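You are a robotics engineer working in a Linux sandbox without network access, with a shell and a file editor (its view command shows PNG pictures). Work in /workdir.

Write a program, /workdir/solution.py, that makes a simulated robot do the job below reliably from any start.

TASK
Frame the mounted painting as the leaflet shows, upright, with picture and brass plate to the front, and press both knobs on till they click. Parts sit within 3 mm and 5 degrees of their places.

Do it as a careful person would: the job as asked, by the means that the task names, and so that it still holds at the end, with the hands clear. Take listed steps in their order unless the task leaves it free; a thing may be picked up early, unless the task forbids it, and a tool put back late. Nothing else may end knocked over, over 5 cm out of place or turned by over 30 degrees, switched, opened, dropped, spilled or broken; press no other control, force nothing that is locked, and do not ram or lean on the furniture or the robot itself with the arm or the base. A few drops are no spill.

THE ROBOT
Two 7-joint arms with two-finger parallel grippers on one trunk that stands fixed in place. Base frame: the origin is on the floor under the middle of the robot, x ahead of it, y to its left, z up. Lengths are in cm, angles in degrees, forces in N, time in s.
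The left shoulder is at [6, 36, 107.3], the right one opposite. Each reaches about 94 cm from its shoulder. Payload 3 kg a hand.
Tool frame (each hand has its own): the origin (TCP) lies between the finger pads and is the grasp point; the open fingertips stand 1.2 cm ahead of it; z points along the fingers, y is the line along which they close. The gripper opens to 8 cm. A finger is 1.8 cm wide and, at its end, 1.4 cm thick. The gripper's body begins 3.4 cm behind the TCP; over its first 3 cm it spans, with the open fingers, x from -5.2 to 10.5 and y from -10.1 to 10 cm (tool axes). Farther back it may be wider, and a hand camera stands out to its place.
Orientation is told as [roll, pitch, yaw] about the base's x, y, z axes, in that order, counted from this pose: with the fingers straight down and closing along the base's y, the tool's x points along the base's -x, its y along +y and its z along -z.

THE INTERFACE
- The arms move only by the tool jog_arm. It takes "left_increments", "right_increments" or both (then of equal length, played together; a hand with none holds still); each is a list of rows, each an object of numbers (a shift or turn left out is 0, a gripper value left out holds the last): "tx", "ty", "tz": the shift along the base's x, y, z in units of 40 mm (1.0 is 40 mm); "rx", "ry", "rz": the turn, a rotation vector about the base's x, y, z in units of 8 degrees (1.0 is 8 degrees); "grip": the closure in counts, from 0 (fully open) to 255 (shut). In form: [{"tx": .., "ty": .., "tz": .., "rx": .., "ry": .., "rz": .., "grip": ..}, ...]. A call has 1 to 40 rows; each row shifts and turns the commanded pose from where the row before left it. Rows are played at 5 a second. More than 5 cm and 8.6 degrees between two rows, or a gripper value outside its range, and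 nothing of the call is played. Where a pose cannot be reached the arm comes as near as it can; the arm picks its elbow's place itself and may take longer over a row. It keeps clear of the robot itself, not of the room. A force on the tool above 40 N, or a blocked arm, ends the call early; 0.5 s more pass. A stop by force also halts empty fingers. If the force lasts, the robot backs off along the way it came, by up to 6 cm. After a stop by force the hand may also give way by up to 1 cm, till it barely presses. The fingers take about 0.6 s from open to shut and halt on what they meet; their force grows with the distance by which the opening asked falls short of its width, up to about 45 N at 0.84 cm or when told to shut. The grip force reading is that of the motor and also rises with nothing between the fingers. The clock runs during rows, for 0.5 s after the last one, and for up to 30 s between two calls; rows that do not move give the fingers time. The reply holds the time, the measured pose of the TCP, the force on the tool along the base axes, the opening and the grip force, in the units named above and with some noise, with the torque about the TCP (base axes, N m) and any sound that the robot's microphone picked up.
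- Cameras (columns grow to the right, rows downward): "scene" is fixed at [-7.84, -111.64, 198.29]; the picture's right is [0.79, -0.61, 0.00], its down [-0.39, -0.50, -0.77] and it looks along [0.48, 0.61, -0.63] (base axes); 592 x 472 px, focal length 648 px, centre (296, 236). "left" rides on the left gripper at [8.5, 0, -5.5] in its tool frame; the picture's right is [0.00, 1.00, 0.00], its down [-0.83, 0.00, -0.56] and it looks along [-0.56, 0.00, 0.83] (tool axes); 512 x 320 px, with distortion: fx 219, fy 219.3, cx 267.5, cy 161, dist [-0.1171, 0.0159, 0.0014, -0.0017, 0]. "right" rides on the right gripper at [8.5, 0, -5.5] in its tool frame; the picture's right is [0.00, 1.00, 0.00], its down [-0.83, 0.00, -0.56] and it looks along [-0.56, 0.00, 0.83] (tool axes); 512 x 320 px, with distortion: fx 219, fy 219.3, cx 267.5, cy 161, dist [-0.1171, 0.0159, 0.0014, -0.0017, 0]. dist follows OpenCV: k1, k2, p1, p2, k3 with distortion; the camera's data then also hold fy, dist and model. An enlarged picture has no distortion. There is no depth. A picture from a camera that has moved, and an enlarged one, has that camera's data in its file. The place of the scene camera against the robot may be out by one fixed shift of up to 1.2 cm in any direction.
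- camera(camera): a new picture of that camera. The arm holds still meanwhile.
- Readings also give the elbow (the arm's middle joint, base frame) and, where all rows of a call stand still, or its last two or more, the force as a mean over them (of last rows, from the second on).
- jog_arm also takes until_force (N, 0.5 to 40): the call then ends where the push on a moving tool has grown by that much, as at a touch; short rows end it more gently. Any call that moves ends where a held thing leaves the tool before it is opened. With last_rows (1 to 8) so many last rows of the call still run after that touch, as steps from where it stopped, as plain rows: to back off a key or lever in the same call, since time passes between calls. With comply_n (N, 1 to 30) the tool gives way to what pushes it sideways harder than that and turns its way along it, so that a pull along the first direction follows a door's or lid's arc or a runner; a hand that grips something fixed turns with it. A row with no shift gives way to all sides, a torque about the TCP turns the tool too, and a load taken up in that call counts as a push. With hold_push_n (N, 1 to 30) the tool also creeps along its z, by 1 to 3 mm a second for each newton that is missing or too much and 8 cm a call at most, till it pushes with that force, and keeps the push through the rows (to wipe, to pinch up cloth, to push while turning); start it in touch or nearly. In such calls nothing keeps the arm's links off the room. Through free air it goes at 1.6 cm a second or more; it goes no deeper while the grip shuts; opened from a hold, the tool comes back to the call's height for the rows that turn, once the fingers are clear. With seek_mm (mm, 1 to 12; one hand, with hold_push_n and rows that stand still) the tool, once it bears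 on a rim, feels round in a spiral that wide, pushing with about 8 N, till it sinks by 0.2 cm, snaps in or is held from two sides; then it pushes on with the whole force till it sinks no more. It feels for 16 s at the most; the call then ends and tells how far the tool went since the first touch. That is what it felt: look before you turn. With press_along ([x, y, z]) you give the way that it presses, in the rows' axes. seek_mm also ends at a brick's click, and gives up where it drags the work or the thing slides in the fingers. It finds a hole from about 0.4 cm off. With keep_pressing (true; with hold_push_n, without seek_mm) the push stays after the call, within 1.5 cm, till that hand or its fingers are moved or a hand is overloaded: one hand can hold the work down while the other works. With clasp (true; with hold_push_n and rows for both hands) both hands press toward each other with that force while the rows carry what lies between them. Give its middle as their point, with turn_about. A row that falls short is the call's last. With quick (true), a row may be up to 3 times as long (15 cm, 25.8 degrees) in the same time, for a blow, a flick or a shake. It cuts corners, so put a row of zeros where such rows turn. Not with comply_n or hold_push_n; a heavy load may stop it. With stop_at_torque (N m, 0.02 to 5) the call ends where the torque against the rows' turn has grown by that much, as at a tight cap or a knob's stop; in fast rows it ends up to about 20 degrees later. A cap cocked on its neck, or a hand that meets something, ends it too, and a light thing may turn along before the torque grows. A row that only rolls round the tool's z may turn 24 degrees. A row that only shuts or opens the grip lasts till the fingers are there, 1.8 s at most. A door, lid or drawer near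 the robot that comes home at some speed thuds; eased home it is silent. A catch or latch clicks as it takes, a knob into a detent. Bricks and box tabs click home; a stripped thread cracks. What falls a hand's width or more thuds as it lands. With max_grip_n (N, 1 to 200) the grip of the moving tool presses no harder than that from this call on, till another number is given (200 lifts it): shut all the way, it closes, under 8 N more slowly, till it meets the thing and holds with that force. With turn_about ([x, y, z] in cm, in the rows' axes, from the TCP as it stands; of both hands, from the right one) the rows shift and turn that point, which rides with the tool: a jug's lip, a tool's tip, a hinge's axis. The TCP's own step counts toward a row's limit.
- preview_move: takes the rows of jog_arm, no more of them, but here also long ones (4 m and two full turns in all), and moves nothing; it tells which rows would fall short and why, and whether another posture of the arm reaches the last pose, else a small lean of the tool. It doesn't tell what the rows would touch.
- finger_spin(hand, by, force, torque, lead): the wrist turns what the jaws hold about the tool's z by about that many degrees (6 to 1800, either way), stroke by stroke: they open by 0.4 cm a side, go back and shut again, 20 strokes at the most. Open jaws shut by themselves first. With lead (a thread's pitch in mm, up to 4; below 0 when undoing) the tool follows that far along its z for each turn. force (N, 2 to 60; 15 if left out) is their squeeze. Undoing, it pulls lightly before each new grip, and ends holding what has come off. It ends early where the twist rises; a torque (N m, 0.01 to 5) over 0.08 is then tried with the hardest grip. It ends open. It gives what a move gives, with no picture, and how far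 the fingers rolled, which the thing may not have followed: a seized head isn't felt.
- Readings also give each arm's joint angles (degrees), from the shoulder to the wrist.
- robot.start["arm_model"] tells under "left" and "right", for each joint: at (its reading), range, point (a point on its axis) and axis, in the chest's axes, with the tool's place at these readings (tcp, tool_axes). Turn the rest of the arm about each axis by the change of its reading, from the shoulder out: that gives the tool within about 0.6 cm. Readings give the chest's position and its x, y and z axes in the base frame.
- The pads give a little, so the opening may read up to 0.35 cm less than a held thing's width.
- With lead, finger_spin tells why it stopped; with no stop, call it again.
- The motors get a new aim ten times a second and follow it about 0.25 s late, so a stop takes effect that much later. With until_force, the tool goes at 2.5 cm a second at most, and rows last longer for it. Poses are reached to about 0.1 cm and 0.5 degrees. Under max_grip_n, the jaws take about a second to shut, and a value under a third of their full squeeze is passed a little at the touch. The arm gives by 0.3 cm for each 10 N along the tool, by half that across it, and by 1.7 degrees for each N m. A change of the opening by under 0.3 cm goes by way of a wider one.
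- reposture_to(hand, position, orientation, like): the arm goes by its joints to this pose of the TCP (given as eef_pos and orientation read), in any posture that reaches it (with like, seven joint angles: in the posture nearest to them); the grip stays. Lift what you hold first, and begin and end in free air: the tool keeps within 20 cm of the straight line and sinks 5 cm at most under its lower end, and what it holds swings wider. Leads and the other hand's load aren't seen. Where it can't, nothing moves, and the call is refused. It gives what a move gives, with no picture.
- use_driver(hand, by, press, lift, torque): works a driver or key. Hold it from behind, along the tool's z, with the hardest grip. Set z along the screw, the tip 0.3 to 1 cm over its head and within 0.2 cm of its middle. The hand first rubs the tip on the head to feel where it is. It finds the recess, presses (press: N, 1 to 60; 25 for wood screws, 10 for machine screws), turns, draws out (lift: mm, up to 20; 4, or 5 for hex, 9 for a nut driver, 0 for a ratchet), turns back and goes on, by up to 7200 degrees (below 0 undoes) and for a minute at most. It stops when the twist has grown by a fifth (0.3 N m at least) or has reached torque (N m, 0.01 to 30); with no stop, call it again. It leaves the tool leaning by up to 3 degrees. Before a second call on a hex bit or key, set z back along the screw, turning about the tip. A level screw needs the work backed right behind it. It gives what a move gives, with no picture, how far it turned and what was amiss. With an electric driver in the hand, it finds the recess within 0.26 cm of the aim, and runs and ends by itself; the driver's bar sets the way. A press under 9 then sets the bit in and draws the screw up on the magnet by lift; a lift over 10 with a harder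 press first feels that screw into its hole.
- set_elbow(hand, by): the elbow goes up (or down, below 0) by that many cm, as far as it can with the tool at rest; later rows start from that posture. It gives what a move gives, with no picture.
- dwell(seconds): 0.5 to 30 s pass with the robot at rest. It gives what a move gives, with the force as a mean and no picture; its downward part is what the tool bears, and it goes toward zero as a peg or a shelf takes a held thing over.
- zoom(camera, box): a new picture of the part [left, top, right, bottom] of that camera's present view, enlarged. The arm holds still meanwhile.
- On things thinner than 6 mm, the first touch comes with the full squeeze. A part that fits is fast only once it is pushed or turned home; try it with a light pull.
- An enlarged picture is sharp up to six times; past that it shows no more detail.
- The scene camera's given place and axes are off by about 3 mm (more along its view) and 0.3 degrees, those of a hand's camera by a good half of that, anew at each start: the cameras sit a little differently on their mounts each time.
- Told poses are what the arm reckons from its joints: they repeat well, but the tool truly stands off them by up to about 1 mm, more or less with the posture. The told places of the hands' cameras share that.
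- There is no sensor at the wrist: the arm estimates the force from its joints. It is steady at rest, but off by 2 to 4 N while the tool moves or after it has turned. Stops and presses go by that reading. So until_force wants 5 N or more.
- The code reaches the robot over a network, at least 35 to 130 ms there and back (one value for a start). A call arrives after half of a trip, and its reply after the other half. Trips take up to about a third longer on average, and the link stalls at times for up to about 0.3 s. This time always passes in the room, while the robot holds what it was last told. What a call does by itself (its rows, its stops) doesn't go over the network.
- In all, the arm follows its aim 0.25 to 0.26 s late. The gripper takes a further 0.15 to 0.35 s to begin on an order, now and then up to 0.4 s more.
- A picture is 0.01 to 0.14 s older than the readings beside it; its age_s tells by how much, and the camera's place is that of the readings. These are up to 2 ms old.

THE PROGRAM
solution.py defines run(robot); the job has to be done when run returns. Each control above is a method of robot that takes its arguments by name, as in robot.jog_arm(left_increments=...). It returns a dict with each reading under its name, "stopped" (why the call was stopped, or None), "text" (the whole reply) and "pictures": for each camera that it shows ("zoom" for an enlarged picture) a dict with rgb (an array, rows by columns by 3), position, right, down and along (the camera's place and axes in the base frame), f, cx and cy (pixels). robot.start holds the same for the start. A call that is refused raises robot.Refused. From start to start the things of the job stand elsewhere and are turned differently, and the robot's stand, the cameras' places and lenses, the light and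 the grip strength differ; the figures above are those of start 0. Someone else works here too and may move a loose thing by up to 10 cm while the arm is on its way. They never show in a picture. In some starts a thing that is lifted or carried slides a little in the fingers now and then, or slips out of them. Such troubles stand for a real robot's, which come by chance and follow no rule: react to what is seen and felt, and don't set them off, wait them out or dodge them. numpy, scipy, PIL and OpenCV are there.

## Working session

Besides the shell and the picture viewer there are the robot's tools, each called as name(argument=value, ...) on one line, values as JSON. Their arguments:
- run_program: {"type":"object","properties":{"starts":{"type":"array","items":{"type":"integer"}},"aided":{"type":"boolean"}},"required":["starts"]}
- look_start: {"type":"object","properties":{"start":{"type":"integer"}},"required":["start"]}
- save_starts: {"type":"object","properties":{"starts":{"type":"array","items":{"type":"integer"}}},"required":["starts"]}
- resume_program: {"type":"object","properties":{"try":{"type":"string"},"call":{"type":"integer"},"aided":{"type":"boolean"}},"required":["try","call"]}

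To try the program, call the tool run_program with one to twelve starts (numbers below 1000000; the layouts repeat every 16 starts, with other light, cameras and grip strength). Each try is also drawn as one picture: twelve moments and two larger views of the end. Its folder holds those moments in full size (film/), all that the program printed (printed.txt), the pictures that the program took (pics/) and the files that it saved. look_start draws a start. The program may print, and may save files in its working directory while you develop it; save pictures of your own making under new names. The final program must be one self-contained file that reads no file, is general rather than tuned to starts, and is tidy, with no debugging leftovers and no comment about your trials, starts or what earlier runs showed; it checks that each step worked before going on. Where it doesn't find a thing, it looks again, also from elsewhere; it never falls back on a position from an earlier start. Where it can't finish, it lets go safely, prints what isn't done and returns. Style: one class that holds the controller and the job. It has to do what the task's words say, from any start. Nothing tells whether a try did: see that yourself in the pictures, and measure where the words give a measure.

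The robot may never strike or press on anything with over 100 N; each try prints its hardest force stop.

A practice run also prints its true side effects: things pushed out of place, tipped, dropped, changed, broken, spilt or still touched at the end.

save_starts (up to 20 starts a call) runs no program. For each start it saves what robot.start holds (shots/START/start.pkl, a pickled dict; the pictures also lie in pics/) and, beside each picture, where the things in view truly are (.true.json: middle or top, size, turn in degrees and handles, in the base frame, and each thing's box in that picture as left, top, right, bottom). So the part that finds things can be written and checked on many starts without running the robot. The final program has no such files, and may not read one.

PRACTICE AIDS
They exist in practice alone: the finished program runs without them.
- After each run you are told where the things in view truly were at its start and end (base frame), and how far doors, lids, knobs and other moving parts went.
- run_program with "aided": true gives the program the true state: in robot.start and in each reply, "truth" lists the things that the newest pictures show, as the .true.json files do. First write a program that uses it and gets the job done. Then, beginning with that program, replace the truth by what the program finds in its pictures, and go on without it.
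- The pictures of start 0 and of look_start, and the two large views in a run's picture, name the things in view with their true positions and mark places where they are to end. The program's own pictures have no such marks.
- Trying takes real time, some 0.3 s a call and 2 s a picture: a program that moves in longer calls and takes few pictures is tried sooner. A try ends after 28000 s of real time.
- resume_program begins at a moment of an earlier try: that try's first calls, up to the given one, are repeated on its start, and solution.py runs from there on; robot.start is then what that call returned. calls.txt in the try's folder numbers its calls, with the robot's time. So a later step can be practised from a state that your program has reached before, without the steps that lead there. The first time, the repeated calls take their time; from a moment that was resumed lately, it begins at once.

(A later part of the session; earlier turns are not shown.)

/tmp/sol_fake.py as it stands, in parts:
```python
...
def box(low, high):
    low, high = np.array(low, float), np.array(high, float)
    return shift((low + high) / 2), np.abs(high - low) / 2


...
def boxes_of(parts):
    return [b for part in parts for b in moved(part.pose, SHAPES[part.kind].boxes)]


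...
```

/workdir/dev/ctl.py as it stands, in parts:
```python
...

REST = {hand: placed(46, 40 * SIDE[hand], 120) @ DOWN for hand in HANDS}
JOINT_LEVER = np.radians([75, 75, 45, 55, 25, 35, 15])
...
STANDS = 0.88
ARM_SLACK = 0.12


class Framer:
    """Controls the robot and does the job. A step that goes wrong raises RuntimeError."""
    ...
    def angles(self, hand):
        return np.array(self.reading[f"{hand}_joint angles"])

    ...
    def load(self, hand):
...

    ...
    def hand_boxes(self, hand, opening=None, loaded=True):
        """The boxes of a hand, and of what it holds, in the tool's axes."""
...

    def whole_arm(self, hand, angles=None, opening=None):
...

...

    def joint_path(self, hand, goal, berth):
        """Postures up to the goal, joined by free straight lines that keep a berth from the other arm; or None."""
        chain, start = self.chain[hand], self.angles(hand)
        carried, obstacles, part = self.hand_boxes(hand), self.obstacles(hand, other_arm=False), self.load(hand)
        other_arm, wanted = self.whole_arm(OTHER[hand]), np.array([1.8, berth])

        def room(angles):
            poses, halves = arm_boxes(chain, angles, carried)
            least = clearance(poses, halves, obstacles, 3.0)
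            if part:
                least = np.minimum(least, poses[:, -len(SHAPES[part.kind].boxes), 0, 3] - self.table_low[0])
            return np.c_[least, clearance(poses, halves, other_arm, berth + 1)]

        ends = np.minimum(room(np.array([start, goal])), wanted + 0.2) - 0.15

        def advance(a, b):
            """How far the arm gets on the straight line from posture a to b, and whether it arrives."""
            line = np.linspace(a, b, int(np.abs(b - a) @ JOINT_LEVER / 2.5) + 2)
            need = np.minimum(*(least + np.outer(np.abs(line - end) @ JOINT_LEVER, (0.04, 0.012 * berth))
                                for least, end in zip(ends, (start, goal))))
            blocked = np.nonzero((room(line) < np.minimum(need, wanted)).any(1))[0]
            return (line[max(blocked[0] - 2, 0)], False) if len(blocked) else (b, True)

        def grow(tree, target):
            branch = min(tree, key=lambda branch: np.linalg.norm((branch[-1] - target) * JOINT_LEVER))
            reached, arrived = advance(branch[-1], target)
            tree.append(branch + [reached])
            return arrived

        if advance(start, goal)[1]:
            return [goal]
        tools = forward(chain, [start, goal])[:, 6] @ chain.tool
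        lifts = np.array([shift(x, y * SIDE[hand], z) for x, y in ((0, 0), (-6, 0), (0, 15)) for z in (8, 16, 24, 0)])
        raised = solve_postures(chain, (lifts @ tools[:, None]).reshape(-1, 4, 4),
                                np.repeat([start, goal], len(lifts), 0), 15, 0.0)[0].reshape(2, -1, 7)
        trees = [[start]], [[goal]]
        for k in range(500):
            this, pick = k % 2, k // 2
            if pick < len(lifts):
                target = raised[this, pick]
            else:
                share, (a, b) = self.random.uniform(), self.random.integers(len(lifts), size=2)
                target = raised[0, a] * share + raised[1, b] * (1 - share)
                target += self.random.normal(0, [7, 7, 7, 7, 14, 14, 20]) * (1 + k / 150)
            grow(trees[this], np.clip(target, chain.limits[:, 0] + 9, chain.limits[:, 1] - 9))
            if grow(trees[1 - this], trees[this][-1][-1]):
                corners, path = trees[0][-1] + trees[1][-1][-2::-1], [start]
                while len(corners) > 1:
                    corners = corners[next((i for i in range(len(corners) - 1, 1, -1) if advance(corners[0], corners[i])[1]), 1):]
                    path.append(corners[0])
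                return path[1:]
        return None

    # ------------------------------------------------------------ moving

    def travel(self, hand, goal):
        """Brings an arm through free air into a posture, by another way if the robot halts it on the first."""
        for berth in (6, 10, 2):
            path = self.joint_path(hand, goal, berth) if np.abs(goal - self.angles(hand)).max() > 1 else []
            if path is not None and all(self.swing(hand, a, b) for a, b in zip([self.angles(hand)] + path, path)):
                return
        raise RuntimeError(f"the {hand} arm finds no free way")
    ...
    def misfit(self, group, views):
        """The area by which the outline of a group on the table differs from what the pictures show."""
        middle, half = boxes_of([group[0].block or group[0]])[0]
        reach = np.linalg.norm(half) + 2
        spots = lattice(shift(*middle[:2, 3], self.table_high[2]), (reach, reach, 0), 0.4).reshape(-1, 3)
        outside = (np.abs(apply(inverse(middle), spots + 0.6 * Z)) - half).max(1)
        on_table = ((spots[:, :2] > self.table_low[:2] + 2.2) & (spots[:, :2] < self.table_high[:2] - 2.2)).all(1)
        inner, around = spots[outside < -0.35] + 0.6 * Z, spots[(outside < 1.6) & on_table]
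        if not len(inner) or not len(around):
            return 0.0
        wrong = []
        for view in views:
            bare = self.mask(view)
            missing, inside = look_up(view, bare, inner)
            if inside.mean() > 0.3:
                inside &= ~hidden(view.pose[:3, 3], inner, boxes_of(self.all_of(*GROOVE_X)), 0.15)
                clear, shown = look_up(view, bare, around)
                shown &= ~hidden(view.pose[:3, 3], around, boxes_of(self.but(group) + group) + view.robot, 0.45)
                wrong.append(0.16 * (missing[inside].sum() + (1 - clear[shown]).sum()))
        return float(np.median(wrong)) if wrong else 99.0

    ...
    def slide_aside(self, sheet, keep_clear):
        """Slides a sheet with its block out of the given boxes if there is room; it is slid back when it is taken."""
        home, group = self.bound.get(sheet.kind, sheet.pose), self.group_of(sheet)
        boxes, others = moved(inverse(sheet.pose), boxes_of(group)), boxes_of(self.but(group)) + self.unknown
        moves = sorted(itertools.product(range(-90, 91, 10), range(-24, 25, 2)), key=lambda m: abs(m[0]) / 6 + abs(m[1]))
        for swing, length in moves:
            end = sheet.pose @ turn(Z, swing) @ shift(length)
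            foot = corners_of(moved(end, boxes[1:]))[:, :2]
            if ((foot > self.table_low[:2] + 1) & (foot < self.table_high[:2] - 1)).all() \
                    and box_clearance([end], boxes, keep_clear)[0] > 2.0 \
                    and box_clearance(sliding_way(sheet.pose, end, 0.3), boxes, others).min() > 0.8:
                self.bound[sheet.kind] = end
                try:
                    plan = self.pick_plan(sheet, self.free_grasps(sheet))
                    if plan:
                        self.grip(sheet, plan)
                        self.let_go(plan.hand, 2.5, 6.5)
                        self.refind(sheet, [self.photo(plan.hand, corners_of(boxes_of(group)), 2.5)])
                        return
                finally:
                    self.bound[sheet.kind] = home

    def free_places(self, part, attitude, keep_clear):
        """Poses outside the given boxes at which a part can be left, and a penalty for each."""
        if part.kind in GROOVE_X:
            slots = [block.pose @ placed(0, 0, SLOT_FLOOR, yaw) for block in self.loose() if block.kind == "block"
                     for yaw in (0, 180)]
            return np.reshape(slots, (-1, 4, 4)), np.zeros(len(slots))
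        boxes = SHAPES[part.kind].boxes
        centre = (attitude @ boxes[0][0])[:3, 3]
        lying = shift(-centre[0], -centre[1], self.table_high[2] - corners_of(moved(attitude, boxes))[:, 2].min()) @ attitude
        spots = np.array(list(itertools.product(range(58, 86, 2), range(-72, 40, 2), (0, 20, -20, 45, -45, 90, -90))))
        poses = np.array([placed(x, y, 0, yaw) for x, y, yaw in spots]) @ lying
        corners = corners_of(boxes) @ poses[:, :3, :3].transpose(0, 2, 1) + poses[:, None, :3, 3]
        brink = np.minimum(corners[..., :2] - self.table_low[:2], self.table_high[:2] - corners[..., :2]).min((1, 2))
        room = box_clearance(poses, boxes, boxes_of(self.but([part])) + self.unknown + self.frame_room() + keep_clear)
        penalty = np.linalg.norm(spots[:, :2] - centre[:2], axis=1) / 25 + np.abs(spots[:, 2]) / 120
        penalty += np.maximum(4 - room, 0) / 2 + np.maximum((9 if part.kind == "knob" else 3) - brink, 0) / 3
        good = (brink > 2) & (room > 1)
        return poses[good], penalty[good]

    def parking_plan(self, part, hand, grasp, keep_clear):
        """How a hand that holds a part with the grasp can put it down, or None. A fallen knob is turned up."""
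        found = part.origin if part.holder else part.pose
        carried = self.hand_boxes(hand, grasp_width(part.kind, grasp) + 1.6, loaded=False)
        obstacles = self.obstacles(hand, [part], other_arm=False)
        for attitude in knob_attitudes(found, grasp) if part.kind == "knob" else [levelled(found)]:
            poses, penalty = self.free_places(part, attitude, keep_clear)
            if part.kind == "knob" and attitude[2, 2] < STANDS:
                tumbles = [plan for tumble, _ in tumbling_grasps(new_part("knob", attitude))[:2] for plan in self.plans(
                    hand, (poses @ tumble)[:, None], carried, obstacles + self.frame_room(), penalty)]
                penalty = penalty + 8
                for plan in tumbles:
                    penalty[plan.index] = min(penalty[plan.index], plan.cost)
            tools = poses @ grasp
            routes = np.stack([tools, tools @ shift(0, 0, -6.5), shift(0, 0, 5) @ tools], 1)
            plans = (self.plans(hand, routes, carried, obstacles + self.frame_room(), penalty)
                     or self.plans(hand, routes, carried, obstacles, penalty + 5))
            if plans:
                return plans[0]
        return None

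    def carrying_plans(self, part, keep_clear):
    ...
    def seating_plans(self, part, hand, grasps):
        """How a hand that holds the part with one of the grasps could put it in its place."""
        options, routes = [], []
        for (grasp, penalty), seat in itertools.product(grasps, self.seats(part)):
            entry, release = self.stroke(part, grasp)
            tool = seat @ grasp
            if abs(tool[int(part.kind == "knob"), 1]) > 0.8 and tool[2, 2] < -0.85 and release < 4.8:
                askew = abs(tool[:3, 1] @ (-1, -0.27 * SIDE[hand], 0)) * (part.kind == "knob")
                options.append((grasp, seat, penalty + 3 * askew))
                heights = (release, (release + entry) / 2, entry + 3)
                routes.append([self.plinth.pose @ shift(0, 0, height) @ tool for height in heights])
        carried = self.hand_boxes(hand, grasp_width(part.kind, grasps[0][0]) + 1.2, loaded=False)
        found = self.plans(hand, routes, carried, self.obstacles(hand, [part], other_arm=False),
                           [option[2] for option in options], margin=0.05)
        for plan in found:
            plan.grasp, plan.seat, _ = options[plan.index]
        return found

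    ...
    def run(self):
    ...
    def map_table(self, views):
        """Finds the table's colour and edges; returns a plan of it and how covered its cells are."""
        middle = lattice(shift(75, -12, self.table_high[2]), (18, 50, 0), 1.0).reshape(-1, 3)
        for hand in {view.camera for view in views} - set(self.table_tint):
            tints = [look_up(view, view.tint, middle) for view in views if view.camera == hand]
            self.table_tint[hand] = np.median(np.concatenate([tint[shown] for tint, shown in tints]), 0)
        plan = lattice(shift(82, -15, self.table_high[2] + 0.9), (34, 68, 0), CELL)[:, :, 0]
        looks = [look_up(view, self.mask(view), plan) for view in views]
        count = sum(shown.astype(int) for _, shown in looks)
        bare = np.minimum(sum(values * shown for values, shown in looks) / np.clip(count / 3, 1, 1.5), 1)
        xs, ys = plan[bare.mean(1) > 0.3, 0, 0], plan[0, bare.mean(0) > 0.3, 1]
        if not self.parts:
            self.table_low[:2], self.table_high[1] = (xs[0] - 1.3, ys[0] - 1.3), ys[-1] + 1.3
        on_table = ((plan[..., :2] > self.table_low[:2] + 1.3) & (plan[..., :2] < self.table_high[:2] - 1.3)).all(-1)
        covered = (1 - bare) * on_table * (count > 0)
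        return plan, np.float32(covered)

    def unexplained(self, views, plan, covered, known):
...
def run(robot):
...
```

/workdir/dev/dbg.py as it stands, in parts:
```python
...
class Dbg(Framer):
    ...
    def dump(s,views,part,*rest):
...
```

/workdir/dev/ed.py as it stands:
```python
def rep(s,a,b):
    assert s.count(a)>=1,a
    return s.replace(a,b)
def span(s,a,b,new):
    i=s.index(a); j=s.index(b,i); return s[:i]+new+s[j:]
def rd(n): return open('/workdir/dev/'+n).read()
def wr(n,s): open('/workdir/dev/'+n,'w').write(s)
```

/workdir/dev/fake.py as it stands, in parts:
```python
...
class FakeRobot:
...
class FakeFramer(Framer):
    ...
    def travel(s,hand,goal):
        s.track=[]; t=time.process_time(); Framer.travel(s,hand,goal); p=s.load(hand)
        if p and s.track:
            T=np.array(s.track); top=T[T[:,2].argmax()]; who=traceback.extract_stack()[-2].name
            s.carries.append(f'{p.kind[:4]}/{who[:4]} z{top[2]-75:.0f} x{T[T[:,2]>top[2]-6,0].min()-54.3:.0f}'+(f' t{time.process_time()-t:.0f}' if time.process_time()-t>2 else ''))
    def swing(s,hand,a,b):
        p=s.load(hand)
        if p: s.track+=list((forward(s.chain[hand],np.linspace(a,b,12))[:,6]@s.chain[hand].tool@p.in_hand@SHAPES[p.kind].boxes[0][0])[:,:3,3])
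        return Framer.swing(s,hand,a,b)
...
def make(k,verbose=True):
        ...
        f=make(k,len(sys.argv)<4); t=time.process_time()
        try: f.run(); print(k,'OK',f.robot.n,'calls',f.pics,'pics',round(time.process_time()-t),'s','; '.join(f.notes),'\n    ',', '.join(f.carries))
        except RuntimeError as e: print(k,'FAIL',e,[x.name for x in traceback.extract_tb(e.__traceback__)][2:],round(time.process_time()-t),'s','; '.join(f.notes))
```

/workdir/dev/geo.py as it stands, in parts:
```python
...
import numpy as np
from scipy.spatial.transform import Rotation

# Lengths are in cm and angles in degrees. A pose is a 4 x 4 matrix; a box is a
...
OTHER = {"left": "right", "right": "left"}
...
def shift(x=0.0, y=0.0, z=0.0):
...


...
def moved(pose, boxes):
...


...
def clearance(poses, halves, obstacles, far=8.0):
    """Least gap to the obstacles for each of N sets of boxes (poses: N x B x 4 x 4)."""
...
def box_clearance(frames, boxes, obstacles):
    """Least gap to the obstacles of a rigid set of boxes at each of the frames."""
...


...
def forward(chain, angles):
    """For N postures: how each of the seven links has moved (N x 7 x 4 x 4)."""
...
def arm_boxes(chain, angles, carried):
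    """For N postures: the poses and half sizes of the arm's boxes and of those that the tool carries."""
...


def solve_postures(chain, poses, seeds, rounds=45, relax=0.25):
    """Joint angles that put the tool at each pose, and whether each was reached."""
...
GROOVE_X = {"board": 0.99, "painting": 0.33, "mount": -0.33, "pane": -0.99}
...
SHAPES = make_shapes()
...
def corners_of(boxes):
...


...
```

```bash
cd /workdir/dev; export OMP_NUM_THREADS=1 OPENBLAS_NUM_THREADS=1; python3 - <<'E'
from ed import *
s=rd('ctl.py')
a=s.index("    def joint_path(self, hand, goal, berth):"); b=s.index("    # ------------------------------------------------------------ moving")
new='''    def joint_path(self, hand, goal, berth):
        """Postures up to the goal, joined by free straight lines that keep a berth from the other arm; or None."""
        chain, start = self.chain[hand], self.angles(hand)
        carried, obstacles, part = self.hand_boxes(hand), self.obstacles(hand, other_arm=False), self.load(hand)
        other_arm, wanted = self.whole_arm(OTHER[hand]), np.array([1.8, berth])
        if part and part.kind in GROOVE_X:
            carried += moved(shift(0, 0, SAG) @ part.in_hand, SHAPES[part.kind].boxes)

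        def room(postures):
            poses, halves = arm_boxes(chain, postures, carried)
            least = clearance(poses, halves, obstacles, 3.0)
            if part:
                least = np.minimum(least, self.brink(self.load_middles(hand, postures)))
            return np.c_[least, clearance(poses, halves, other_arm, berth + 1)]

        def free(postures):
            need = np.minimum(*(least + np.outer(np.abs(postures - end) @ JOINT_LEVER, (0.04, 0.012 * berth))
                                for least, end in zip(ends, (start, goal))))
            return (room(postures) >= np.minimum(need, wanted)).all(1)

        ends = np.minimum(room(np.array([start, goal])), wanted + 0.2) - 0.15
        return part and self.low_path(hand, start, goal, free) or self.any_path(hand, start, goal, free)

    def brink(self, points):
        """How far the points lie inside the table's edges."""
        return np.minimum(points[..., :2] - self.table_low[:2], self.table_high[:2] - points[..., :2]).min(-1)

    def load_middles(self, hand, postures):
        chain, part = self.chain[hand], self.load(hand)
        return (forward(chain, postures)[:, 6] @ chain.tool @ part.in_hand @ SHAPES[part.kind].boxes[0][0])[:, :3, 3]

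    def low_path(self, hand, start, goal, free):
        """The free path on a grid that carries the load lowest and farthest from the table's edges; or None."""
        def risk(postures):
            middles = self.load_middles(hand, postures)
            height = middles[:, 2] - self.table_high[2]
            return 0.2 + height / 20 + ((2 + 0.4 * height) / np.maximum(self.brink(middles), 1)) ** 2

        def cheapest(nodes, reach):
            lengths, risks = np.abs(nodes[:, None] - nodes) @ JOINT_LEVER, risk(nodes)
            costs, checked = np.where(lengths < reach, 4 + lengths * (risks[:, None] + risks) / 2, 0), set()
            for _ in range(60):
                onward, way = dijkstra(csr_array(costs), indices=len(nodes) - 1, return_predecessors=True)[1], [0]
                while onward[way[-1]] >= 0:
                    way.append(onward[way[-1]])
                fresh = set(zip(way[1:], way)) - checked
                if not fresh:
                    return list(nodes[way]) if len(way) > 1 else None
                for a, b in fresh:
                    line = joint_line(nodes[a], nodes[b])
                    costs[a, b] = costs[b, a] = free(line).all() * (4 + lengths[a, b] * risk(line).mean())
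                checked |= fresh
            return None

        chain, seeds = self.chain[hand], np.linspace(start, goal, int(np.abs(goal - start) @ JOINT_LEVER / 14) + 2)
        tools = forward(chain, seeds)[:, 6] @ chain.tool
        tools[:, :3, 3] = np.linspace(tools[0, :3, 3], tools[-1, :3, 3], len(seeds))
        offsets = np.array([shift(x, 0, z) for x in (-8, -4, 0, 4, 8, 13) for z in (-10, -5, 0, 3, 7, 11, 16, 21)])
        grid, reached = solve_postures(chain, (offsets @ tools[:, None]).reshape(-1, 4, 4),
                                       np.repeat(seeds, len(offsets), 0), 10, 0.0)
        way = cheapest(np.r_[[start], grid[reached & free(grid)], [goal]], 42)
        return way and (cheapest(np.array(way), np.inf) or way)[1:]

    def any_path(self, hand, start, goal, free):
        """A free path, found by growing trees of postures from both ends; or None."""
        def advance(a, b):
            """How far the arm gets on the straight line from posture a to b, and whether it arrives."""
            line = joint_line(a, b)
            blocked = np.nonzero(~free(line))[0]
            return (line[max(blocked[0] - 2, 0)], False) if len(blocked) else (b, True)

        def grow(tree, target):
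            branch = min(tree, key=lambda branch: np.linalg.norm((branch[-1] - target) * JOINT_LEVER))
            reached, arrived = advance(branch[-1], target)
            tree.append(branch + [reached])
            return arrived

        if advance(start, goal)[1]:
            return [goal]
        chain = self.chain[hand]
'''
old=s[a:b]; tail=old[old.index("        tools = forward(chain, [start, goal])"):]
s=s[:a]+new+tail+s[b:]
s=rep(s,"ARM_SLACK = 0.12\n","ARM_SLACK = 0.12\nSAG = 2.5  # room left under a carried sheet, which may slide in the fingers\n")
s=rep(s,'''REST = {hand:''','''def joint_line(a, b):
    """Closely spaced postures on the straight line from a to b."""
    return np.linspace(a, b, int(np.abs(b - a) @ JOINT_LEVER / 2.5) + 2)


REST = {hand:''')
s=rep(s,"heights = (release, (release + entry) / 2, entry + 3)","heights = (release, (release + entry) / 2, entry + 3 + SAG * (part.kind in GROOVE_X))")
s=rep(s,"""        brink = np.minimum(corners[..., :2] - self.table_low[:2], self.table_high[:2] - corners[..., :2]).min((1, 2))
""","""        brink = self.brink(corners).min(1)
""")
s=rep(s,"""            foot = corners_of(moved(end, boxes[1:]))[:, :2]
            if ((foot > self.table_low[:2] + 1) & (foot < self.table_high[:2] - 1)).all() \\
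                    and box_clearance([end], boxes, keep_clear)[0] > 2.0 \\
""","""            if self.brink(corners_of(moved(end, boxes[1:]))).min() > 1 and box_clearance([end], boxes, keep_clear)[0] > 2.0 \\
""")
s=rep(s,"""        on_table = ((spots[:, :2] > self.table_low[:2] + 2.2) & (spots[:, :2] < self.table_high[:2] - 2.2)).all(1)
        inner, around = spots[outside < -0.35] + 0.6 * Z, spots[(outside < 1.6) & on_table]
""","""        inner, around = spots[outside < -0.35] + 0.6 * Z, spots[(outside < 1.6) & (self.brink(spots) > 2.2)]
""")
s=rep(s,"""        on_table = ((plan[..., :2] > self.table_low[:2] + 1.3) & (plan[..., :2] < self.table_high[:2] - 1.3)).all(-1)
        covered = (1 - bare) * on_table * (count > 0)
        return plan, np.float32(covered)
""","""        return plan, np.float32((1 - bare) * (self.brink(plan) > 1.3) * (count > 0))
""")
wr('ctl.py',s)
g=rd('geo.py')
g=rep(g,"from scipy.spatial.transform import Rotation\n","from scipy.sparse import csr_array\nfrom scipy.sparse.csgraph import dijkstra\nfrom scipy.spatial.transform import Rotation\n")
wr('geo.py',g)
s=rd('fake.py')
s=rep(s,"+(f' t{time.process_time()-t:.0f}' if time.process_time()-t>2 else ''))","+f' n{len(T)//12}'+(' RRT' if s.rrt else '')+(f' t{time.process_time()-t:.1f}' if time.process_time()-t>1.5 else ''))")
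s=rep(s,"s.track=[]; t=","s.track=[]; s.rrt=False; t=")
s=rep(s,"    def swing(s,hand,a,b):","    def any_path(s,*a): s.rrt=True; return Framer.any_path(s,*a)\n    def swing(s,hand,a,b):")
wr('fake.py',s)
E
python3 fake.py 0 | tail -1; (python3 fake.py 1 2 3 > /tmp/f0.txt 2>&1 &  python3 fake.py 8 7 12 > /tmp/f1.txt 2>&1; wait); cat /tmp/f0.txt /tmp/f1.txt | grep -v framed
```

```text
     rail/set_ z6 x6 n2, post/set_ z25 x20 n4 RRT, knob/set_ z22 x9 n5, knob/set_ z6 x7 n3, post/meet z24 x13 n3, post/pres z23 x9 n4, post/meet z18 x15 n3, post/pres z18 x10 n2, boar/pres z35 x11 n3, pain/pres z35 x10 n4, moun/pres z35 x9 n3, pane/pres z38 x9 n5, rail/pres z26 x10 n3, knob/pres z27 x10 n3, knob/pres z27 x10 n4
1 OK 397 calls 108 pics 38 s park rail [ 64. -50.]; park post [72. 28.]; park knob [ 66. -64.]; park knob [ 70. -32.]; slide mount [-2.  0.] -30; board l (0, 24) y0 c3.1; painting r (0, 30) y0 c3.5 
     rail/set_ z9 x9 n2, post/set_ z23 x15 n5, knob/set_ z9 x8 n3, knob/set_ z6 x14 n1, post/meet z26 x13 n4, post/pres z19 x7 n3, post/meet z27 x15 n3, post/pres z27 x15 n3, boar/pres z35 x11 n3, pain/pres z35 x10 n3, moun/pres z38 x9 n4, pane/pres z38 x9 n4, rail/pres z26 x10 n3, knob/pres z27 x10 n3, knob/pres z27 x10 n4
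2 OK 402 calls 106 pics 33 s park rail [ 60. -32.]; park post [ 70. -70.]; park knob [66. 28.]; park knob [ 78. -64.]; board l (0, 24) y3 c3.8; painting r (0, 6) y0 c1.6 
     rail/set_ z6 x6 n1, post/set_ z23 x23 n4, knob/set_ z17 x12 n8, knob/set_ z22 x25 n5, post/meet z24 x16 n2, post/pres z24 x11 n3, post/meet z27 x14 n5, post/pres z26 x13 n3, boar/pres z35 x11 n3, pain/pres z35 x10 n4, moun/pres z35 x9 n3, pane/pres z37 x9 n3, rail/pres z26 x10 n3, knob/pres z27 x10 n4, knob/pres z27 x10 n4
3 OK 420 calls 110 pics 60 s park rail [ 60. -30.]; park post [70. 26.]; park knob [ 78. -58.]; park knob [ 72. -62.]; slide pane [ 3. -7.] -30; slide mount [-6.  0.] -10; board l (0, 24) y3 c5.3; painting r (0, 6) y0 c1.7 
     rail/set_ z6 x6 n1, post/set_ z23 x16 n3 RRT, knob/set_ z17 x20 n4, knob/set_ z17 x18 n4, post/meet z26 x19 n6, post/pres z21 x10 n3, post/meet z28 x17 n3, post/pres z28 x17 n4, boar/pres z35 x11 n3, pain/pres z36 x10 n4, moun/pres z35 x9 n3, pane/pres z37 x9 n3, rail/pres z26 x10 n3, knob/pres z27 x10 n4, knob/pres z27 x10 n4
8 OK 413 calls 108 pics 40 s park rail [ 76. -60.]; park post [68. 36.]; park knob [ 68. -66.]; park knob [ 60. -26.]; slide pane [ 6. -5.] 0; board l (0, 12) y3 c2.6 
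     rail/set_ z17 x18 n5, post/set_ z23 x10 n8, knob/set_ z17 x16 n4, knob/set_ z6 x6 n2, post/meet z25 x15 n6, post/pres z21 x10 n3, post/meet z30 x16 n2, post/meet z32 x16 n3, post/pres z32 x17 n3, boar/pres z35 x11 n3, pain/pres z35 x10 n4, moun/pres z35 x9 n3, pane/pres z37 x9 n3, rail/pres z26 x10 n4, knob/pres z27 x10 n5, knob/pres z27 x10 n4
7 OK 396 calls 106 pics 42 s park rail [60. 20.]; park post [ 84. -46.]; park knob [ 82. -38.]; park knob [ 82. -52.]; post r (12, 0) y0 c2.3; board l (0, 12) y3 c2.9; painting r (0, 36) y0 c4.4 
     rail/set_ z44 x10 n3 RRT, post/set_ z23 x21 n3 RRT, knob/set_ z9 x17 n2, knob/set_ z9 x16 n2, post/meet z20 x16 n3, post/pres z20 x9 n2, post/meet z32 x18 n2 RRT, post/meet z32 x18 n3, post/pres z19 x10 n1, boar/pres z36 x11 n3, pain/pres z36 x10 n4, moun/pres z36 x9 n4, pane/pres z37 x9 n4, rail/pres z26 x10 n5, knob/pres z27 x10 n4, knob/pres z27 x10 n4
12 OK 410 calls 106 pics 40 s park rail [62. 18.]; park post [68. 36.]; park knob [ 76. -64.]; park knob [70. 30.]; board l (0, 36) y0 c7.0; painting r (0, 6) y0 c2.0 
     rail/set_ z6 x6 n1, post/set_ z7 x6 n4, knob/set_ z17 x21 n5, knob/set_ z6 x7 n4, post/meet z21 x12 n5, post/pres z21 x8 n1, post/meet z19 x18 n5, post/pres z19 x10 n2, boar/pres z35 x11 n5, pain/pres z35 x10 n4, moun/pres z35 x9 n3, pane/pres z37 x9 n4, rail/pres z50 x4 n3 RRT, knob/pres z27 x10 n4, knob/pres z27 x10 n4
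```

```bash
cd /workdir/dev; export OMP_NUM_THREADS=1 OPENBLAS_NUM_THREADS=1; cat > k14.py <<'E'
from fake import *
class F(FakeFramer):
    def P(s,p): return (int((45-p[1])*5),int((112-p[0])*5))
    def boxes(s,B,c):
        for b in B:
            pts=np.array([s.P(p) for p in corners_of([b])]); cv2.polylines(s.im,[cv2.convexHull(pts)],True,c,1,cv2.LINE_AA)
    def survey(s):
        FakeFramer.survey(s); s.im=np.full((330,630,3),255,np.uint8)
        s.boxes([box(s.table_low,s.table_high)],(0,150,0))
        for p in s.parts: s.boxes(boxes_of([p]),(200,0,0) if p.kind in GROOVE_X else (90,90,90))
    def travel(s,hand,goal):
        q=s.angles(hand); FakeFramer.travel(s,hand,goal); p=s.load(hand)
        if p and s.track and p.kind not in GROOVE_X:
            T=np.array(s.track)
            for a,b in zip(T,T[1:]):
                h=np.clip((a[2]-80)/25,0,1); cv2.line(s.im,s.P(a),s.P(b),(0,int(220*(1-h)),int(255*h)),2 if p.kind=='rail' else 1,cv2.LINE_AA)
            if s.rrt: print(s.k,'RRT',p.kind,hand,q.round(),goal.round(),T[0],T[-1])
    def park(s,p,*k):
        FakeFramer.park(s,p,*k); s.boxes(boxes_of([p]),(255,0,255))
for k in map(int,sys.argv[1:]):
    f=F(FakeRobot(k)); f.k=k; f.notes=[]; f.carries=[]; f.verbose=False; f.run(); cv2.putText(f.im,str(k),(5,20),0,0.7,(0,0,0),2); cv2.imwrite(f'/tmp/map{k}.png',f.im); print(k,f.robot.n,round(time.process_time()),', '.join(f.carries))
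E
(python3 k14.py 0 2 7 > /tmp/f0.txt 2>&1 &  python3 k14.py 8 12 4 > /tmp/f1.txt 2>&1; wait); cat /tmp/f0.txt /tmp/f1.txt | grep RRT.*left -e 'RRT.*right' -h 2>/dev/null; grep -h '^[0-9]* RRT' /tmp/f0.txt /tmp/f1.txt; python3 -c "
import cv2,numpy as np
I=[cv2.imread(f'/tmp/map{k}.png') for k in (0,2,7,8,12,4)]
cv2.imwrite('/tmp/a.png',np.vstack([np.hstack(I[i:i+2]) for i in (0,2,4)]))"
```

```text
0 RRT post left [28. 60. -1. 67. -7. 39. 25.] [  9.  34.  -4. 116.   9.  15.  -9.] [81.7 -0.4 81.6] [74.  30.  81.6]
7 RRT rail right [ 10.  28.   7. 122.  -6.  30. -76.] [ 41.  62.   9.  59.  -9.  59. -48.] [ 60.53 -18.73  80.7 ] [60.  20.  80.7]
7 RRT post right [26. 61.  2. 60. -2. 59. 28.] [-6. 63. -2. 57.  3. 60. 12.] [75.58 -0.72 81.6 ] [ 84.  -46.   81.6]
7 RRT post right [-8. 59.  1. 65. -1. 57. 13.] [ 24.  36.  15.  85.  16.  21. -52.] [ 84.  -46.   81.6] [ 72.21  14.32 106.57]
12 RRT rail right [ 39.  63.   9.  59.  -9.  60. -42.] [ 20.  21.   8.  98.  -3.  61. -61.] [62.  18.  80.7] [ 64.   -6.  101.3]
4 RRT post right [  20.   62.   11.   60.  -11.   59. -148.] [ 40.  59.   9.  64.  -9.  57. -40.] [73.96 -1.32 81.6 ] [60.  20.  81.6]
4 RRT post left [  9.  26.   6. 125.  -5.  29. -73.] [ 15.  38.   8.  81.  33.  49. -81.] [60.  20.  81.6] [ 75.75   0.23 100.7 ]
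```

View /tmp/a.png

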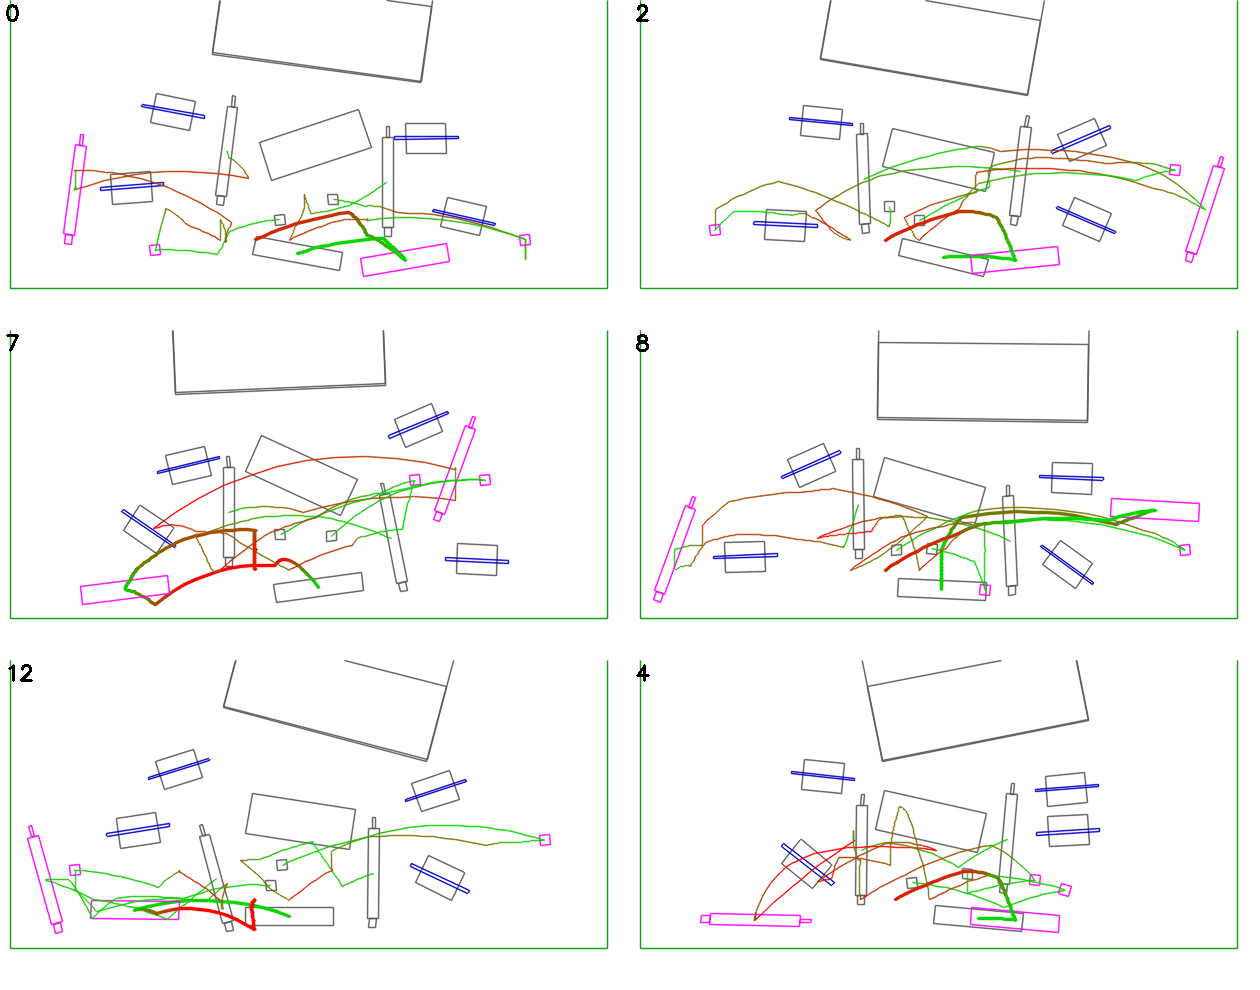

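```bash
cd /workdir/dev; export OMP_NUM_THREADS=1 OPENBLAS_NUM_THREADS=1; python3 - <<'E'
from ed import *
s=rd('ctl.py')
s=rep(s,"""            tools = poses @ grasp
            routes = np.stack([tools, tools @ shift(0, 0, -6.5), shift(0, 0, 5) @ tools], 1)
""","""            tools = poses @ grasp
            routes = np.stack([tools, tools @ shift(0, 0, -6.5), shift(0, 0, 5) @ tools], 1)
            passing, barred = routes[:, -1].copy(), False
            for share in (0.25, 0.45, 0.65, 0.85):
                passing[:, :2, 3] = (1 - share) * (found @ grasp)[:2, 3] + share * tools[:, :2, 3]
                barred |= box_clearance(passing, carried, obstacles) < 1
            penalty = penalty + 2.5 * barred
""")
wr('ctl.py',s)
s=rd('fake.py')
s=rep(s,"            s.carries.append(","            h=T[:,2]-75; r=(h/20+((2+0.4*h)/np.maximum(s.brink(T),1))**2).mean(); s.risk[who[:4]]=round(s.risk.get(who[:4],0)+r*(p.kind not in GROOVE_X),1)\n            s.carries.append(")
s=rep(s,"f.carries=[];","f.carries=[]; f.risk={};")
s=rep(s,"'\\n    ',', '.join(f.carries))","'\\n    ',{k:float(v) for k,v in f.risk.items()},', '.join(c for c in f.carries if c[:4] in('rail','post','knob')))")
wr('fake.py',s)
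s=rd('k14.py'); s=rep(s,"f.carries=[];","f.carries=[]; f.risk={};"); wr('k14.py',s)
E
cat > all.sh <<'E'
export OMP_NUM_THREADS=1 OPENBLAS_NUM_THREADS=1; cd /workdir/dev; python3 -c "import fake"
(python3 fake.py 0 1 2 3 4 5 6 7 > /tmp/f0.txt 2>&1 &  python3 fake.py 8 9 10 11 12 13 14 15 > /tmp/f1.txt 2>&1; wait); cat /tmp/f0.txt /tmp/f1.txt | grep -v "is framed"
E
sh all.sh
```

```text
0 OK 413 calls 108 pics 59 s park rail [ 60. -36.]; park post [74. 30.]; park knob [60. 20.]; park knob [62. 14.]; post r (12, 0) y0 c2.1; slide mount [-4.  0.] -10; board l (0, 30) y0 c4.1; painting r (0, 6) y0 c1.5 
     {'set_': 2.8, 'meet': 2.0, 'pres': 7.5} rail/set_ z6 x6 n2, post/set_ z25 x20 n4 RRT, knob/set_ z6 x6 n3, knob/set_ z6 x7 n3, post/meet z24 x13 n3, post/pres z23 x9 n4, post/meet z18 x15 n3, post/pres z18 x10 n2, rail/pres z26 x10 n3, knob/pres z27 x10 n3, knob/pres z27 x8 n8
1 OK 397 calls 108 pics 41 s park rail [ 64. -50.]; park post [68. 28.]; park knob [ 64. -64.]; park knob [ 70. -32.]; slide mount [-2.  0.] -30; board l (0, 24) y0 c3.1; painting r (0, 30) y0 c3.5 
     {'set_': 2.9, 'meet': 2.1, 'pres': 6.5} rail/set_ z9 x9 n2, post/set_ z23 x10 n3 RRT, knob/set_ z9 x10 n4, knob/set_ z6 x14 n1, post/meet z31 x14 n2 RRT, post/pres z18 x8 n2, post/meet z14 x22 n2, post/pres z21 x10 n4, rail/pres z26 x10 n3, knob/pres z27 x10 n3, knob/pres z27 x10 n4
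2 OK 400 calls 106 pics 45 s park rail [ 60. -32.]; park post [ 70. -70.]; park knob [66. 28.]; park knob [ 60. -46.]; board l (0, 24) y3 c3.8; painting r (0, 6) y0 c1.6 
     {'set_': 3.3, 'meet': 2.3, 'pres': 7.4} rail/set_ z6 x6 n1, post/set_ z23 x23 n4, knob/set_ z17 x12 n8, knob/set_ z6 x6 n3, post/meet z24 x16 n2, post/pres z24 x11 n3, post/meet z27 x14 n5, post/pres z26 x13 n3, rail/pres z26 x10 n3, knob/pres z27 x10 n4, knob/pres z27 x10 n4
3 OK 418 calls 110 pics 58 s park rail [ 60. -30.]; park post [68. 26.]; park knob [58. 18.]; park knob [ 78. -58.]; slide pane [ 3. -7.] -30; slide mount [-6.  0.] -10; board l (0, 24) y3 c5.3; painting r (0, 6) y0 c1.7 
     {'set_': 3.3, 'meet': 1.7, 'pres': 7.2} rail/set_ z6 x6 n1, post/set_ z23 x14 n3 RRT, knob/set_ z6 x4 n3, knob/set_ z17 x20 n4, post/meet z16 x10 n5, post/pres z16 x10 n2, post/meet z26 x16 n3, post/pres z26 x14 n3, rail/pres z26 x10 n3, knob/pres z27 x10 n7, knob/pres z27 x10 n5
4 OK 395 calls 108 pics 47 s park rail [ 60. -32.]; park post [ 58. -56.]; park knob [ 68. -36.]; park knob [ 64. -44.]; board l (0, 30) y0 c6.7; slide pane [-6. -0.] 0; painting r (0, 12) y0 c1.7 
     {'set_': 2.5, 'meet': 2.7, 'pres': 7.0} rail/set_ z6 x6 n1, post/set_ z10 x4 n5, knob/set_ z6 x10 n2, knob/set_ z6 x9 n2, post/meet z28 x15 n6, post/pres z19 x10 n1, post/meet z16 x15 n4, post/pres z17 x10 n3, rail/pres z26 x10 n3, knob/pres z27 x10 n3, knob/pres z27 x10 n3
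5 OK 378 calls 106 pics 54 s park rail [ 62. -46.]; park post [60. 20.]; park knob [ 70. -42.]; park knob [ 78. -32.]; board l (0, 24) y3 c3.3; painting r (0, 12) y0 c2.4 
     {'set_': 2.1, 'meet': 1.7, 'pres': 6.4} rail/set_ z9 x6 n2, post/set_ z10 x6 n3 RRT, knob/set_ z9 x13 n2, knob/set_ z6 x13 n1, post/meet z20 x15 n4, post/pres z20 x9 n2, post/meet z22 x19 n4, post/pres z22 x10 n3, rail/pres z26 x10 n3, knob/pres z27 x10 n4, knob/pres z27 x10 n3
6 OK 384 calls 106 pics 53 s park rail [ 62. -50.]; park post [ 68. -66.]; park knob [ 68. -44.]; park knob [ 66. -40.]; board l (0, 18) y3 c3.4; painting r (0, 36) y-3 c5.7 
     {'set_': 2.0, 'meet': 1.3, 'pres': 6.3} rail/set_ z9 x8 n2, post/set_ z7 x7 n5, knob/set_ z6 x14 n3, knob/set_ z9 x12 n2, post/meet z15 x19 n2, post/pres z16 x10 n2, post/meet z22 x18 n4, post/pres z22 x15 n2, rail/pres z26 x10 n5, knob/pres z27 x10 n4, knob/pres z27 x10 n3
7 OK 379 calls 106 pics 49 s park rail [ 82. -46.]; park post [58. 20.]; park knob [ 60. -26.]; park knob [ 84. -34.]; board l (0, 12) y3 c2.9; painting r (0, 36) y0 c4.4 
     {'set_': 3.9, 'meet': 6.1, 'pres': 6.0} rail/set_ z9 x6 n3, post/set_ z47 x10 n3 RRT, knob/set_ z6 x6 n2, knob/set_ z6 x16 n1, post/meet z47 x5 n3 RRT, post/pres z25 x14 n2, post/meet z16 x19 n2, post/pres z19 x10 n3, rail/pres z26 x10 n5, knob/pres z27 x10 n4, knob/pres z27 x10 n4
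8 OK 403 calls 108 pics 52 s park rail [ 76. -60.]; park post [68. 36.]; park knob [ 60. -26.]; park knob [ 84. -30.]; slide pane [ 6. -5.] 0; board l (0, 12) y3 c2.6 
     {'set_': 2.8, 'meet': 2.2, 'pres': 6.5} rail/set_ z17 x18 n5, post/set_ z23 x10 n8, knob/set_ z6 x6 n2, knob/set_ z6 x14 n1, post/meet z23 x14 n6, post/pres z20 x9 n2, post/meet z24 x18 n2, post/pres z25 x12 n5, rail/pres z26 x10 n4, knob/pres z27 x10 n4, knob/pres z27 x10 n4
9 OK 391 calls 106 pics 48 s park rail [ 60. -32.]; park post [68. 38.]; park knob [ 68. -36.]; park knob [ 74. -34.]; board l (0, 24) y3 c3.6; painting r (0, 6) y0 c1.4 
     {'set_': 3.0, 'meet': 2.1, 'pres': 7.1} rail/set_ z6 x6 n1, post/set_ z23 x13 n7, knob/set_ z6 x11 n1, knob/set_ z9 x11 n2, post/meet z26 x13 n5, post/pres z23 x9 n4, post/meet z16 x17 n3, post/pres z16 x10 n1, rail/pres z26 x10 n3, knob/pres z27 x10 n3, knob/pres z27 x10 n3
10 OK 385 calls 106 pics 41 s park rail [ 60. -34.]; park post [ 66. -50.]; park knob [ 74. -38.]; park knob [ 66. -38.]; board l (0, 42) y3 c8.8; painting r (0, 6) y0 c2.1; mount r (0, 6) y0 c0.8 
     {'set_': 2.1, 'meet': 3.1, 'pres': 6.9} rail/set_ z6 x6 n2, post/set_ z10 x10 n4, knob/set_ z9 x14 n2, knob/set_ z6 x12 n2, post/meet z22 x16 n2, post/pres z22 x10 n2, post/meet z27 x14 n3, post/meet z27 x13 n4, post/pres z24 x13 n2, rail/pres z26 x10 n4, knob/pres z27 x10 n3, knob/pres z27 x10 n3
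11 OK 405 calls 106 pics 60 s park rail [60. 18.]; park post [72. 32.]; park knob [ 64. -40.]; park knob [ 60. -26.]; board l (0, 24) y3 c3.8; painting r (0, 18) y0 c2.6 
     {'set_': 3.8, 'meet': 1.9, 'pres': 7.9} rail/set_ z6 x3 n5, post/set_ z41 x12 n3 RRT, knob/set_ z9 x10 n3, knob/set_ z6 x6 n2, post/meet z23 x13 n4, post/pres z21 x8 n1, post/meet z21 x17 n4, post/pres z23 x11 n3, rail/pres z26 x10 n6, knob/pres z27 x10 n3, knob/pres z27 x10 n3
12 OK 404 calls 106 pics 56 s park rail [62. 18.]; park post [68. 36.]; park knob [ 60. -36.]; park knob [70. 28.]; board l (0, 36) y0 c7.0; painting r (0, 6) y0 c2.0 
     {'set_': 2.3, 'meet': 1.4, 'pres': 13.8} rail/set_ z6 x6 n1, post/set_ z7 x6 n4, knob/set_ z6 x4 n3, knob/set_ z6 x10 n3, post/meet z21 x12 n4, post/pres z21 x8 n1, post/meet z19 x18 n5, post/pres z19 x10 n2, rail/pres z50 x4 n3 RRT, knob/pres z27 x10 n3, knob/pres z27 x10 n3
13 OK 383 calls 106 pics 53 s park rail [ 62. -46.]; park post [ 58. -30.]; park knob [ 62. -60.]; park knob [ 68. -52.]; board l (0, 12) y0 c2.2; painting r (0, 12) y3 c3.5 
     {'set_': 3.0, 'meet': 1.4, 'pres': 6.8} rail/set_ z6 x4 n3, post/set_ z7 x4 n4, knob/set_ z6 x8 n4, knob/set_ z22 x17 n3, post/meet z24 x13 n5, post/pres z24 x9 n1, post/meet z22 x19 n3, post/pres z22 x10 n3, rail/pres z26 x10 n4, knob/pres z27 x10 n4, knob/pres z27 x10 n4
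14 OK 412 calls 106 pics 69 s park rail [ 60. -52.]; park post [68. 24.]; park knob [ 82. -30.]; park knob [ 60. -26.]; board l (0, 18) y0 c4.4; painting r (0, 36) y0 c4.6 
     {'set_': 3.7, 'meet': 1.8, 'pres': 7.1} rail/set_ z22 x6 n7, post/set_ z23 x14 n5, knob/set_ z6 x16 n1, knob/set_ z6 x6 n2, post/meet z24 x13 n5, post/pres z24 x10 n3, post/meet z18 x13 n5, post/pres z18 x10 n3, rail/pres z26 x10 n4, knob/pres z27 x10 n3, knob/pres z27 x10 n3
15 OK 393 calls 108 pics 41 s park rail [ 60. -46.]; park post [74. 34.]; park knob [ 70. -38.]; park knob [ 66. -40.]; slide mount [-1.  6.] 60; board l (0, 42) y3 c5.8; painting r (0, 6) y0 c1.5 
     {'set_': 4.5, 'meet': 2.7, 'pres': 6.6} rail/set_ z9 x6 n2, post/set_ z23 x13 n4 RRT, knob/set_ z9 x14 n2, knob/set_ z6 x12 n1, post/meet z34 x11 n3 RRT, post/pres z18 x10 n2, post/meet z21 x16 n2, post/pres z23 x11 n3, rail/pres z26 x10 n4, knob/pres z27 x10 n3, knob/pres z27 x10 n3
```

```bash
cd /workdir/dev; export OMP_NUM_THREADS=1 OPENBLAS_NUM_THREADS=1; python3 - <<'E'
from ed import *
s=rd('ctl.py')
s=rep(s,"""        grid, reached = solve_postures(chain, (offsets @ tools[:, None]).reshape(-1, 4, 4),
                                       np.repeat(seeds, len(offsets), 0), 10, 0.0)
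        way = cheapest(np.r_[[start], grid[reached & free(grid)], [goal]], 42)
""","""        grid = solve_postures(chain, (offsets @ tools[:, None]).reshape(-1, 4, 4), np.repeat(seeds, len(offsets), 0), 10, 0.0)[0]
        way = cheapest(np.r_[[start], grid[free(grid)], [goal]], 42)
""")
s=rep(s,"penalty = penalty + 2.5 * barred","penalty = penalty + 2 * barred")
s=rep(s,"""np.maximum((9 if part.kind == "knob" else 3) - brink, 0) / 3""","""np.maximum((9 if part.kind == "knob" else 4) - brink, 0) / 2""")
wr('ctl.py',s)
E
cat > k15.py <<'E'
from fake import *
class F(FakeFramer):
    def low_path(s,hand,start,goal,free):
        t=time.process_time(); n=[0]
        def fr(p):
            r=free(p); n[0]+=1
            if n[0]==1: s.g=(len(p),r.sum())
            return r
        r=Framer.low_path(s,hand,start,goal,fr)
        if not r:
            print(s.k,'low fails',s.load(hand).kind,hand,n,s.g,round(time.process_time()-t,1),start.round(),goal.round())
            pickle.dump(({k:v for k,v in vars(s).items() if k!='robot'},s.robot.q,s.robot.w,hand,goal),open(f'/tmp/low_{s.k}_{s.robot.n}.pkl','wb'))
        return r
for k in map(int,sys.argv[1:]):
    f=F(FakeRobot(k)); f.k=k; f.notes=[]; f.carries=[]; f.risk={}; f.verbose=False; f.run(); print(k,f.robot.n,round(time.process_time()),', '.join(c for c in f.carries if 'RRT' in c or ' t' in c))
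E
rm -f /tmp/low_*; python3 -c "import fake"; (python3 k15.py 0 1 7 11 > /tmp/f0.txt 2>&1 &  python3 k15.py 3 5 12 15 > /tmp/f1.txt 2>&1; wait); cat /tmp/f0.txt /tmp/f1.txt | grep -v framed; ls /tmp/low_*
```

```text
0 low fails post left [100] (576, np.int64(181)) 0.4 [28. 60. -1. 67. -7. 39. 25.] [  8.  34.  -4. 116.  11.  15. -12.]
0 409 45 post/set_ z33 x28 n5 RRT
1 low fails post left [90] (336, np.int64(132)) 0.3 [ 24.  38.   4. 104.  -4.  39.   3.] [  9.  25.  -1. 127.   1.  28.  -1.]
1 low fails post left [119] (432, np.int64(252)) 0.4 [  8.  28.  -0. 123.   0.  30.   0.] [ 25.  41.  11.  87.   8.  41. -49.]
1 397 86 post/set_ z23 x10 n3 RRT, post/meet z31 x14 n2 RRT
7 low fails post right [23] (240, np.int64(38)) 0.1 [26. 61.  2. 60. -2. 59. 28.] [ 41.  61.   9.  61.  -9.  59. -41.]
7 low fails post right [34] (480, np.int64(240)) 0.2 [ 39.  58.  10.  66. -10.  56. -41.] [  8.  38.   6.  86.  34.  60. -87.]
7 387 134 post/set_ z28 x10 n6 RRT, post/meet z43 x12 n4 RRT
11 low fails post left [80] (528, np.int64(167)) 0.3 [  22.   56.   10.   70.  -10.   54. -146.] [ -10.   36.   14.  109.  -13.   37. -168.]
11 405 201 post/set_ z41 x12 n3 RRT
3 low fails post left [89] (336, np.int64(133)) 0.3 [24. 47.  5. 86. -5. 47. 35.] [ 13.  33.  -1. 112.   1.  35.  35.]
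3 421 63 post/set_ z23 x8 n3 RRT
5 low fails post left [57] (672, np.int64(272)) 0.2 [27. 60.  3. 63. -3. 57. 29.] [  6.  26.   8. 125.  -7.  29. -70.]
5 378 106 post/set_ z10 x6 n3 RRT
12 low fails rail right [111] (480, np.int64(185)) 0.3 [ 39.  63.   9.  59.  -9.  60. -42.] [ 20.  21.   8.  98.  -3.  61. -61.]
12 407 159 rail/pres z50 x4 n3 RRT
15 low fails post left [122] (336, np.int64(125)) 0.3 [23. 49.  5. 83. -5. 48. 32.] [  2.  37.   0. 105.  -0.  38.   5.]
15 low fails post left [101] (384, np.int64(224)) 0.3 [  2.  39.  -0. 101.   0.  40.   4.] [ 21.  47.  19.  88.  -4.  10. -35.]
15 393 205 post/set_ z23 x13 n4 RRT, post/meet z34 x11 n3 RRT
/tmp/low_0_58.pkl
/tmp/low_11_58.pkl
/tmp/low_12_330.pkl
/tmp/low_15_113.pkl
/tmp/low_15_53.pkl
/tmp/low_1_105.pkl
/tmp/low_1_50.pkl
/tmp/low_3_53.pkl
/tmp/low_5_54.pkl
/tmp/low_7_103.pkl
/tmp/low_7_50.pkl
```

```bash
cd /workdir/dev; export OMP_NUM_THREADS=1 OPENBLAS_NUM_THREADS=1; cat > k16.py <<'E'
from fake import *
import glob
for fn in sorted(glob.glob('/tmp/low_*.pkl')):
    st,q,w,hand,goal=pickle.load(open(fn,'rb')); f=make(int(fn.split('_')[1]),False); f.__dict__.update(st); f.robot.q,f.robot.w=q,w
    f.carries=[]; t=time.process_time(); f.travel(hand,goal); print(fn[9:],f.carries,round(time.process_time()-t,1))
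E
sed -i 's/            for _ in range(60):\n                onward/XX/' ctl.py; python3 - <<'E'
from ed import *
s=rd('ctl.py')
s=rep(s,"""            for _ in range(60):
                onward""","""            for _ in range(300):
                onward""")
wr('ctl.py',s)
E
python3 k16.py
```

```text
0_58.pkl ['post/<mod z33 x28 n5 RRT'] 1.0
11_58.pkl ['post/<mod z41 x12 n3 RRT'] 1.1
12_330.pkl ['rail/<mod z26 x10 n6'] 0.6
15_113.pkl ['post/<mod z34 x11 n3 RRT'] 0.8
15_53.pkl ['post/<mod z23 x13 n4 RRT'] 0.7
1_105.pkl ['post/<mod z23 x14 n4'] 0.7
1_50.pkl ['post/<mod z23 x14 n5'] 0.7
3_53.pkl ['post/<mod z7 x7 n3'] 0.4
5_54.pkl ['post/<mod z10 x6 n3 RRT'] 0.8
7_103.pkl ['post/<mod z43 x12 n4 RRT'] 0.8
7_50.pkl ['post/<mod z28 x10 n6 RRT t1.6'] 1.6
```

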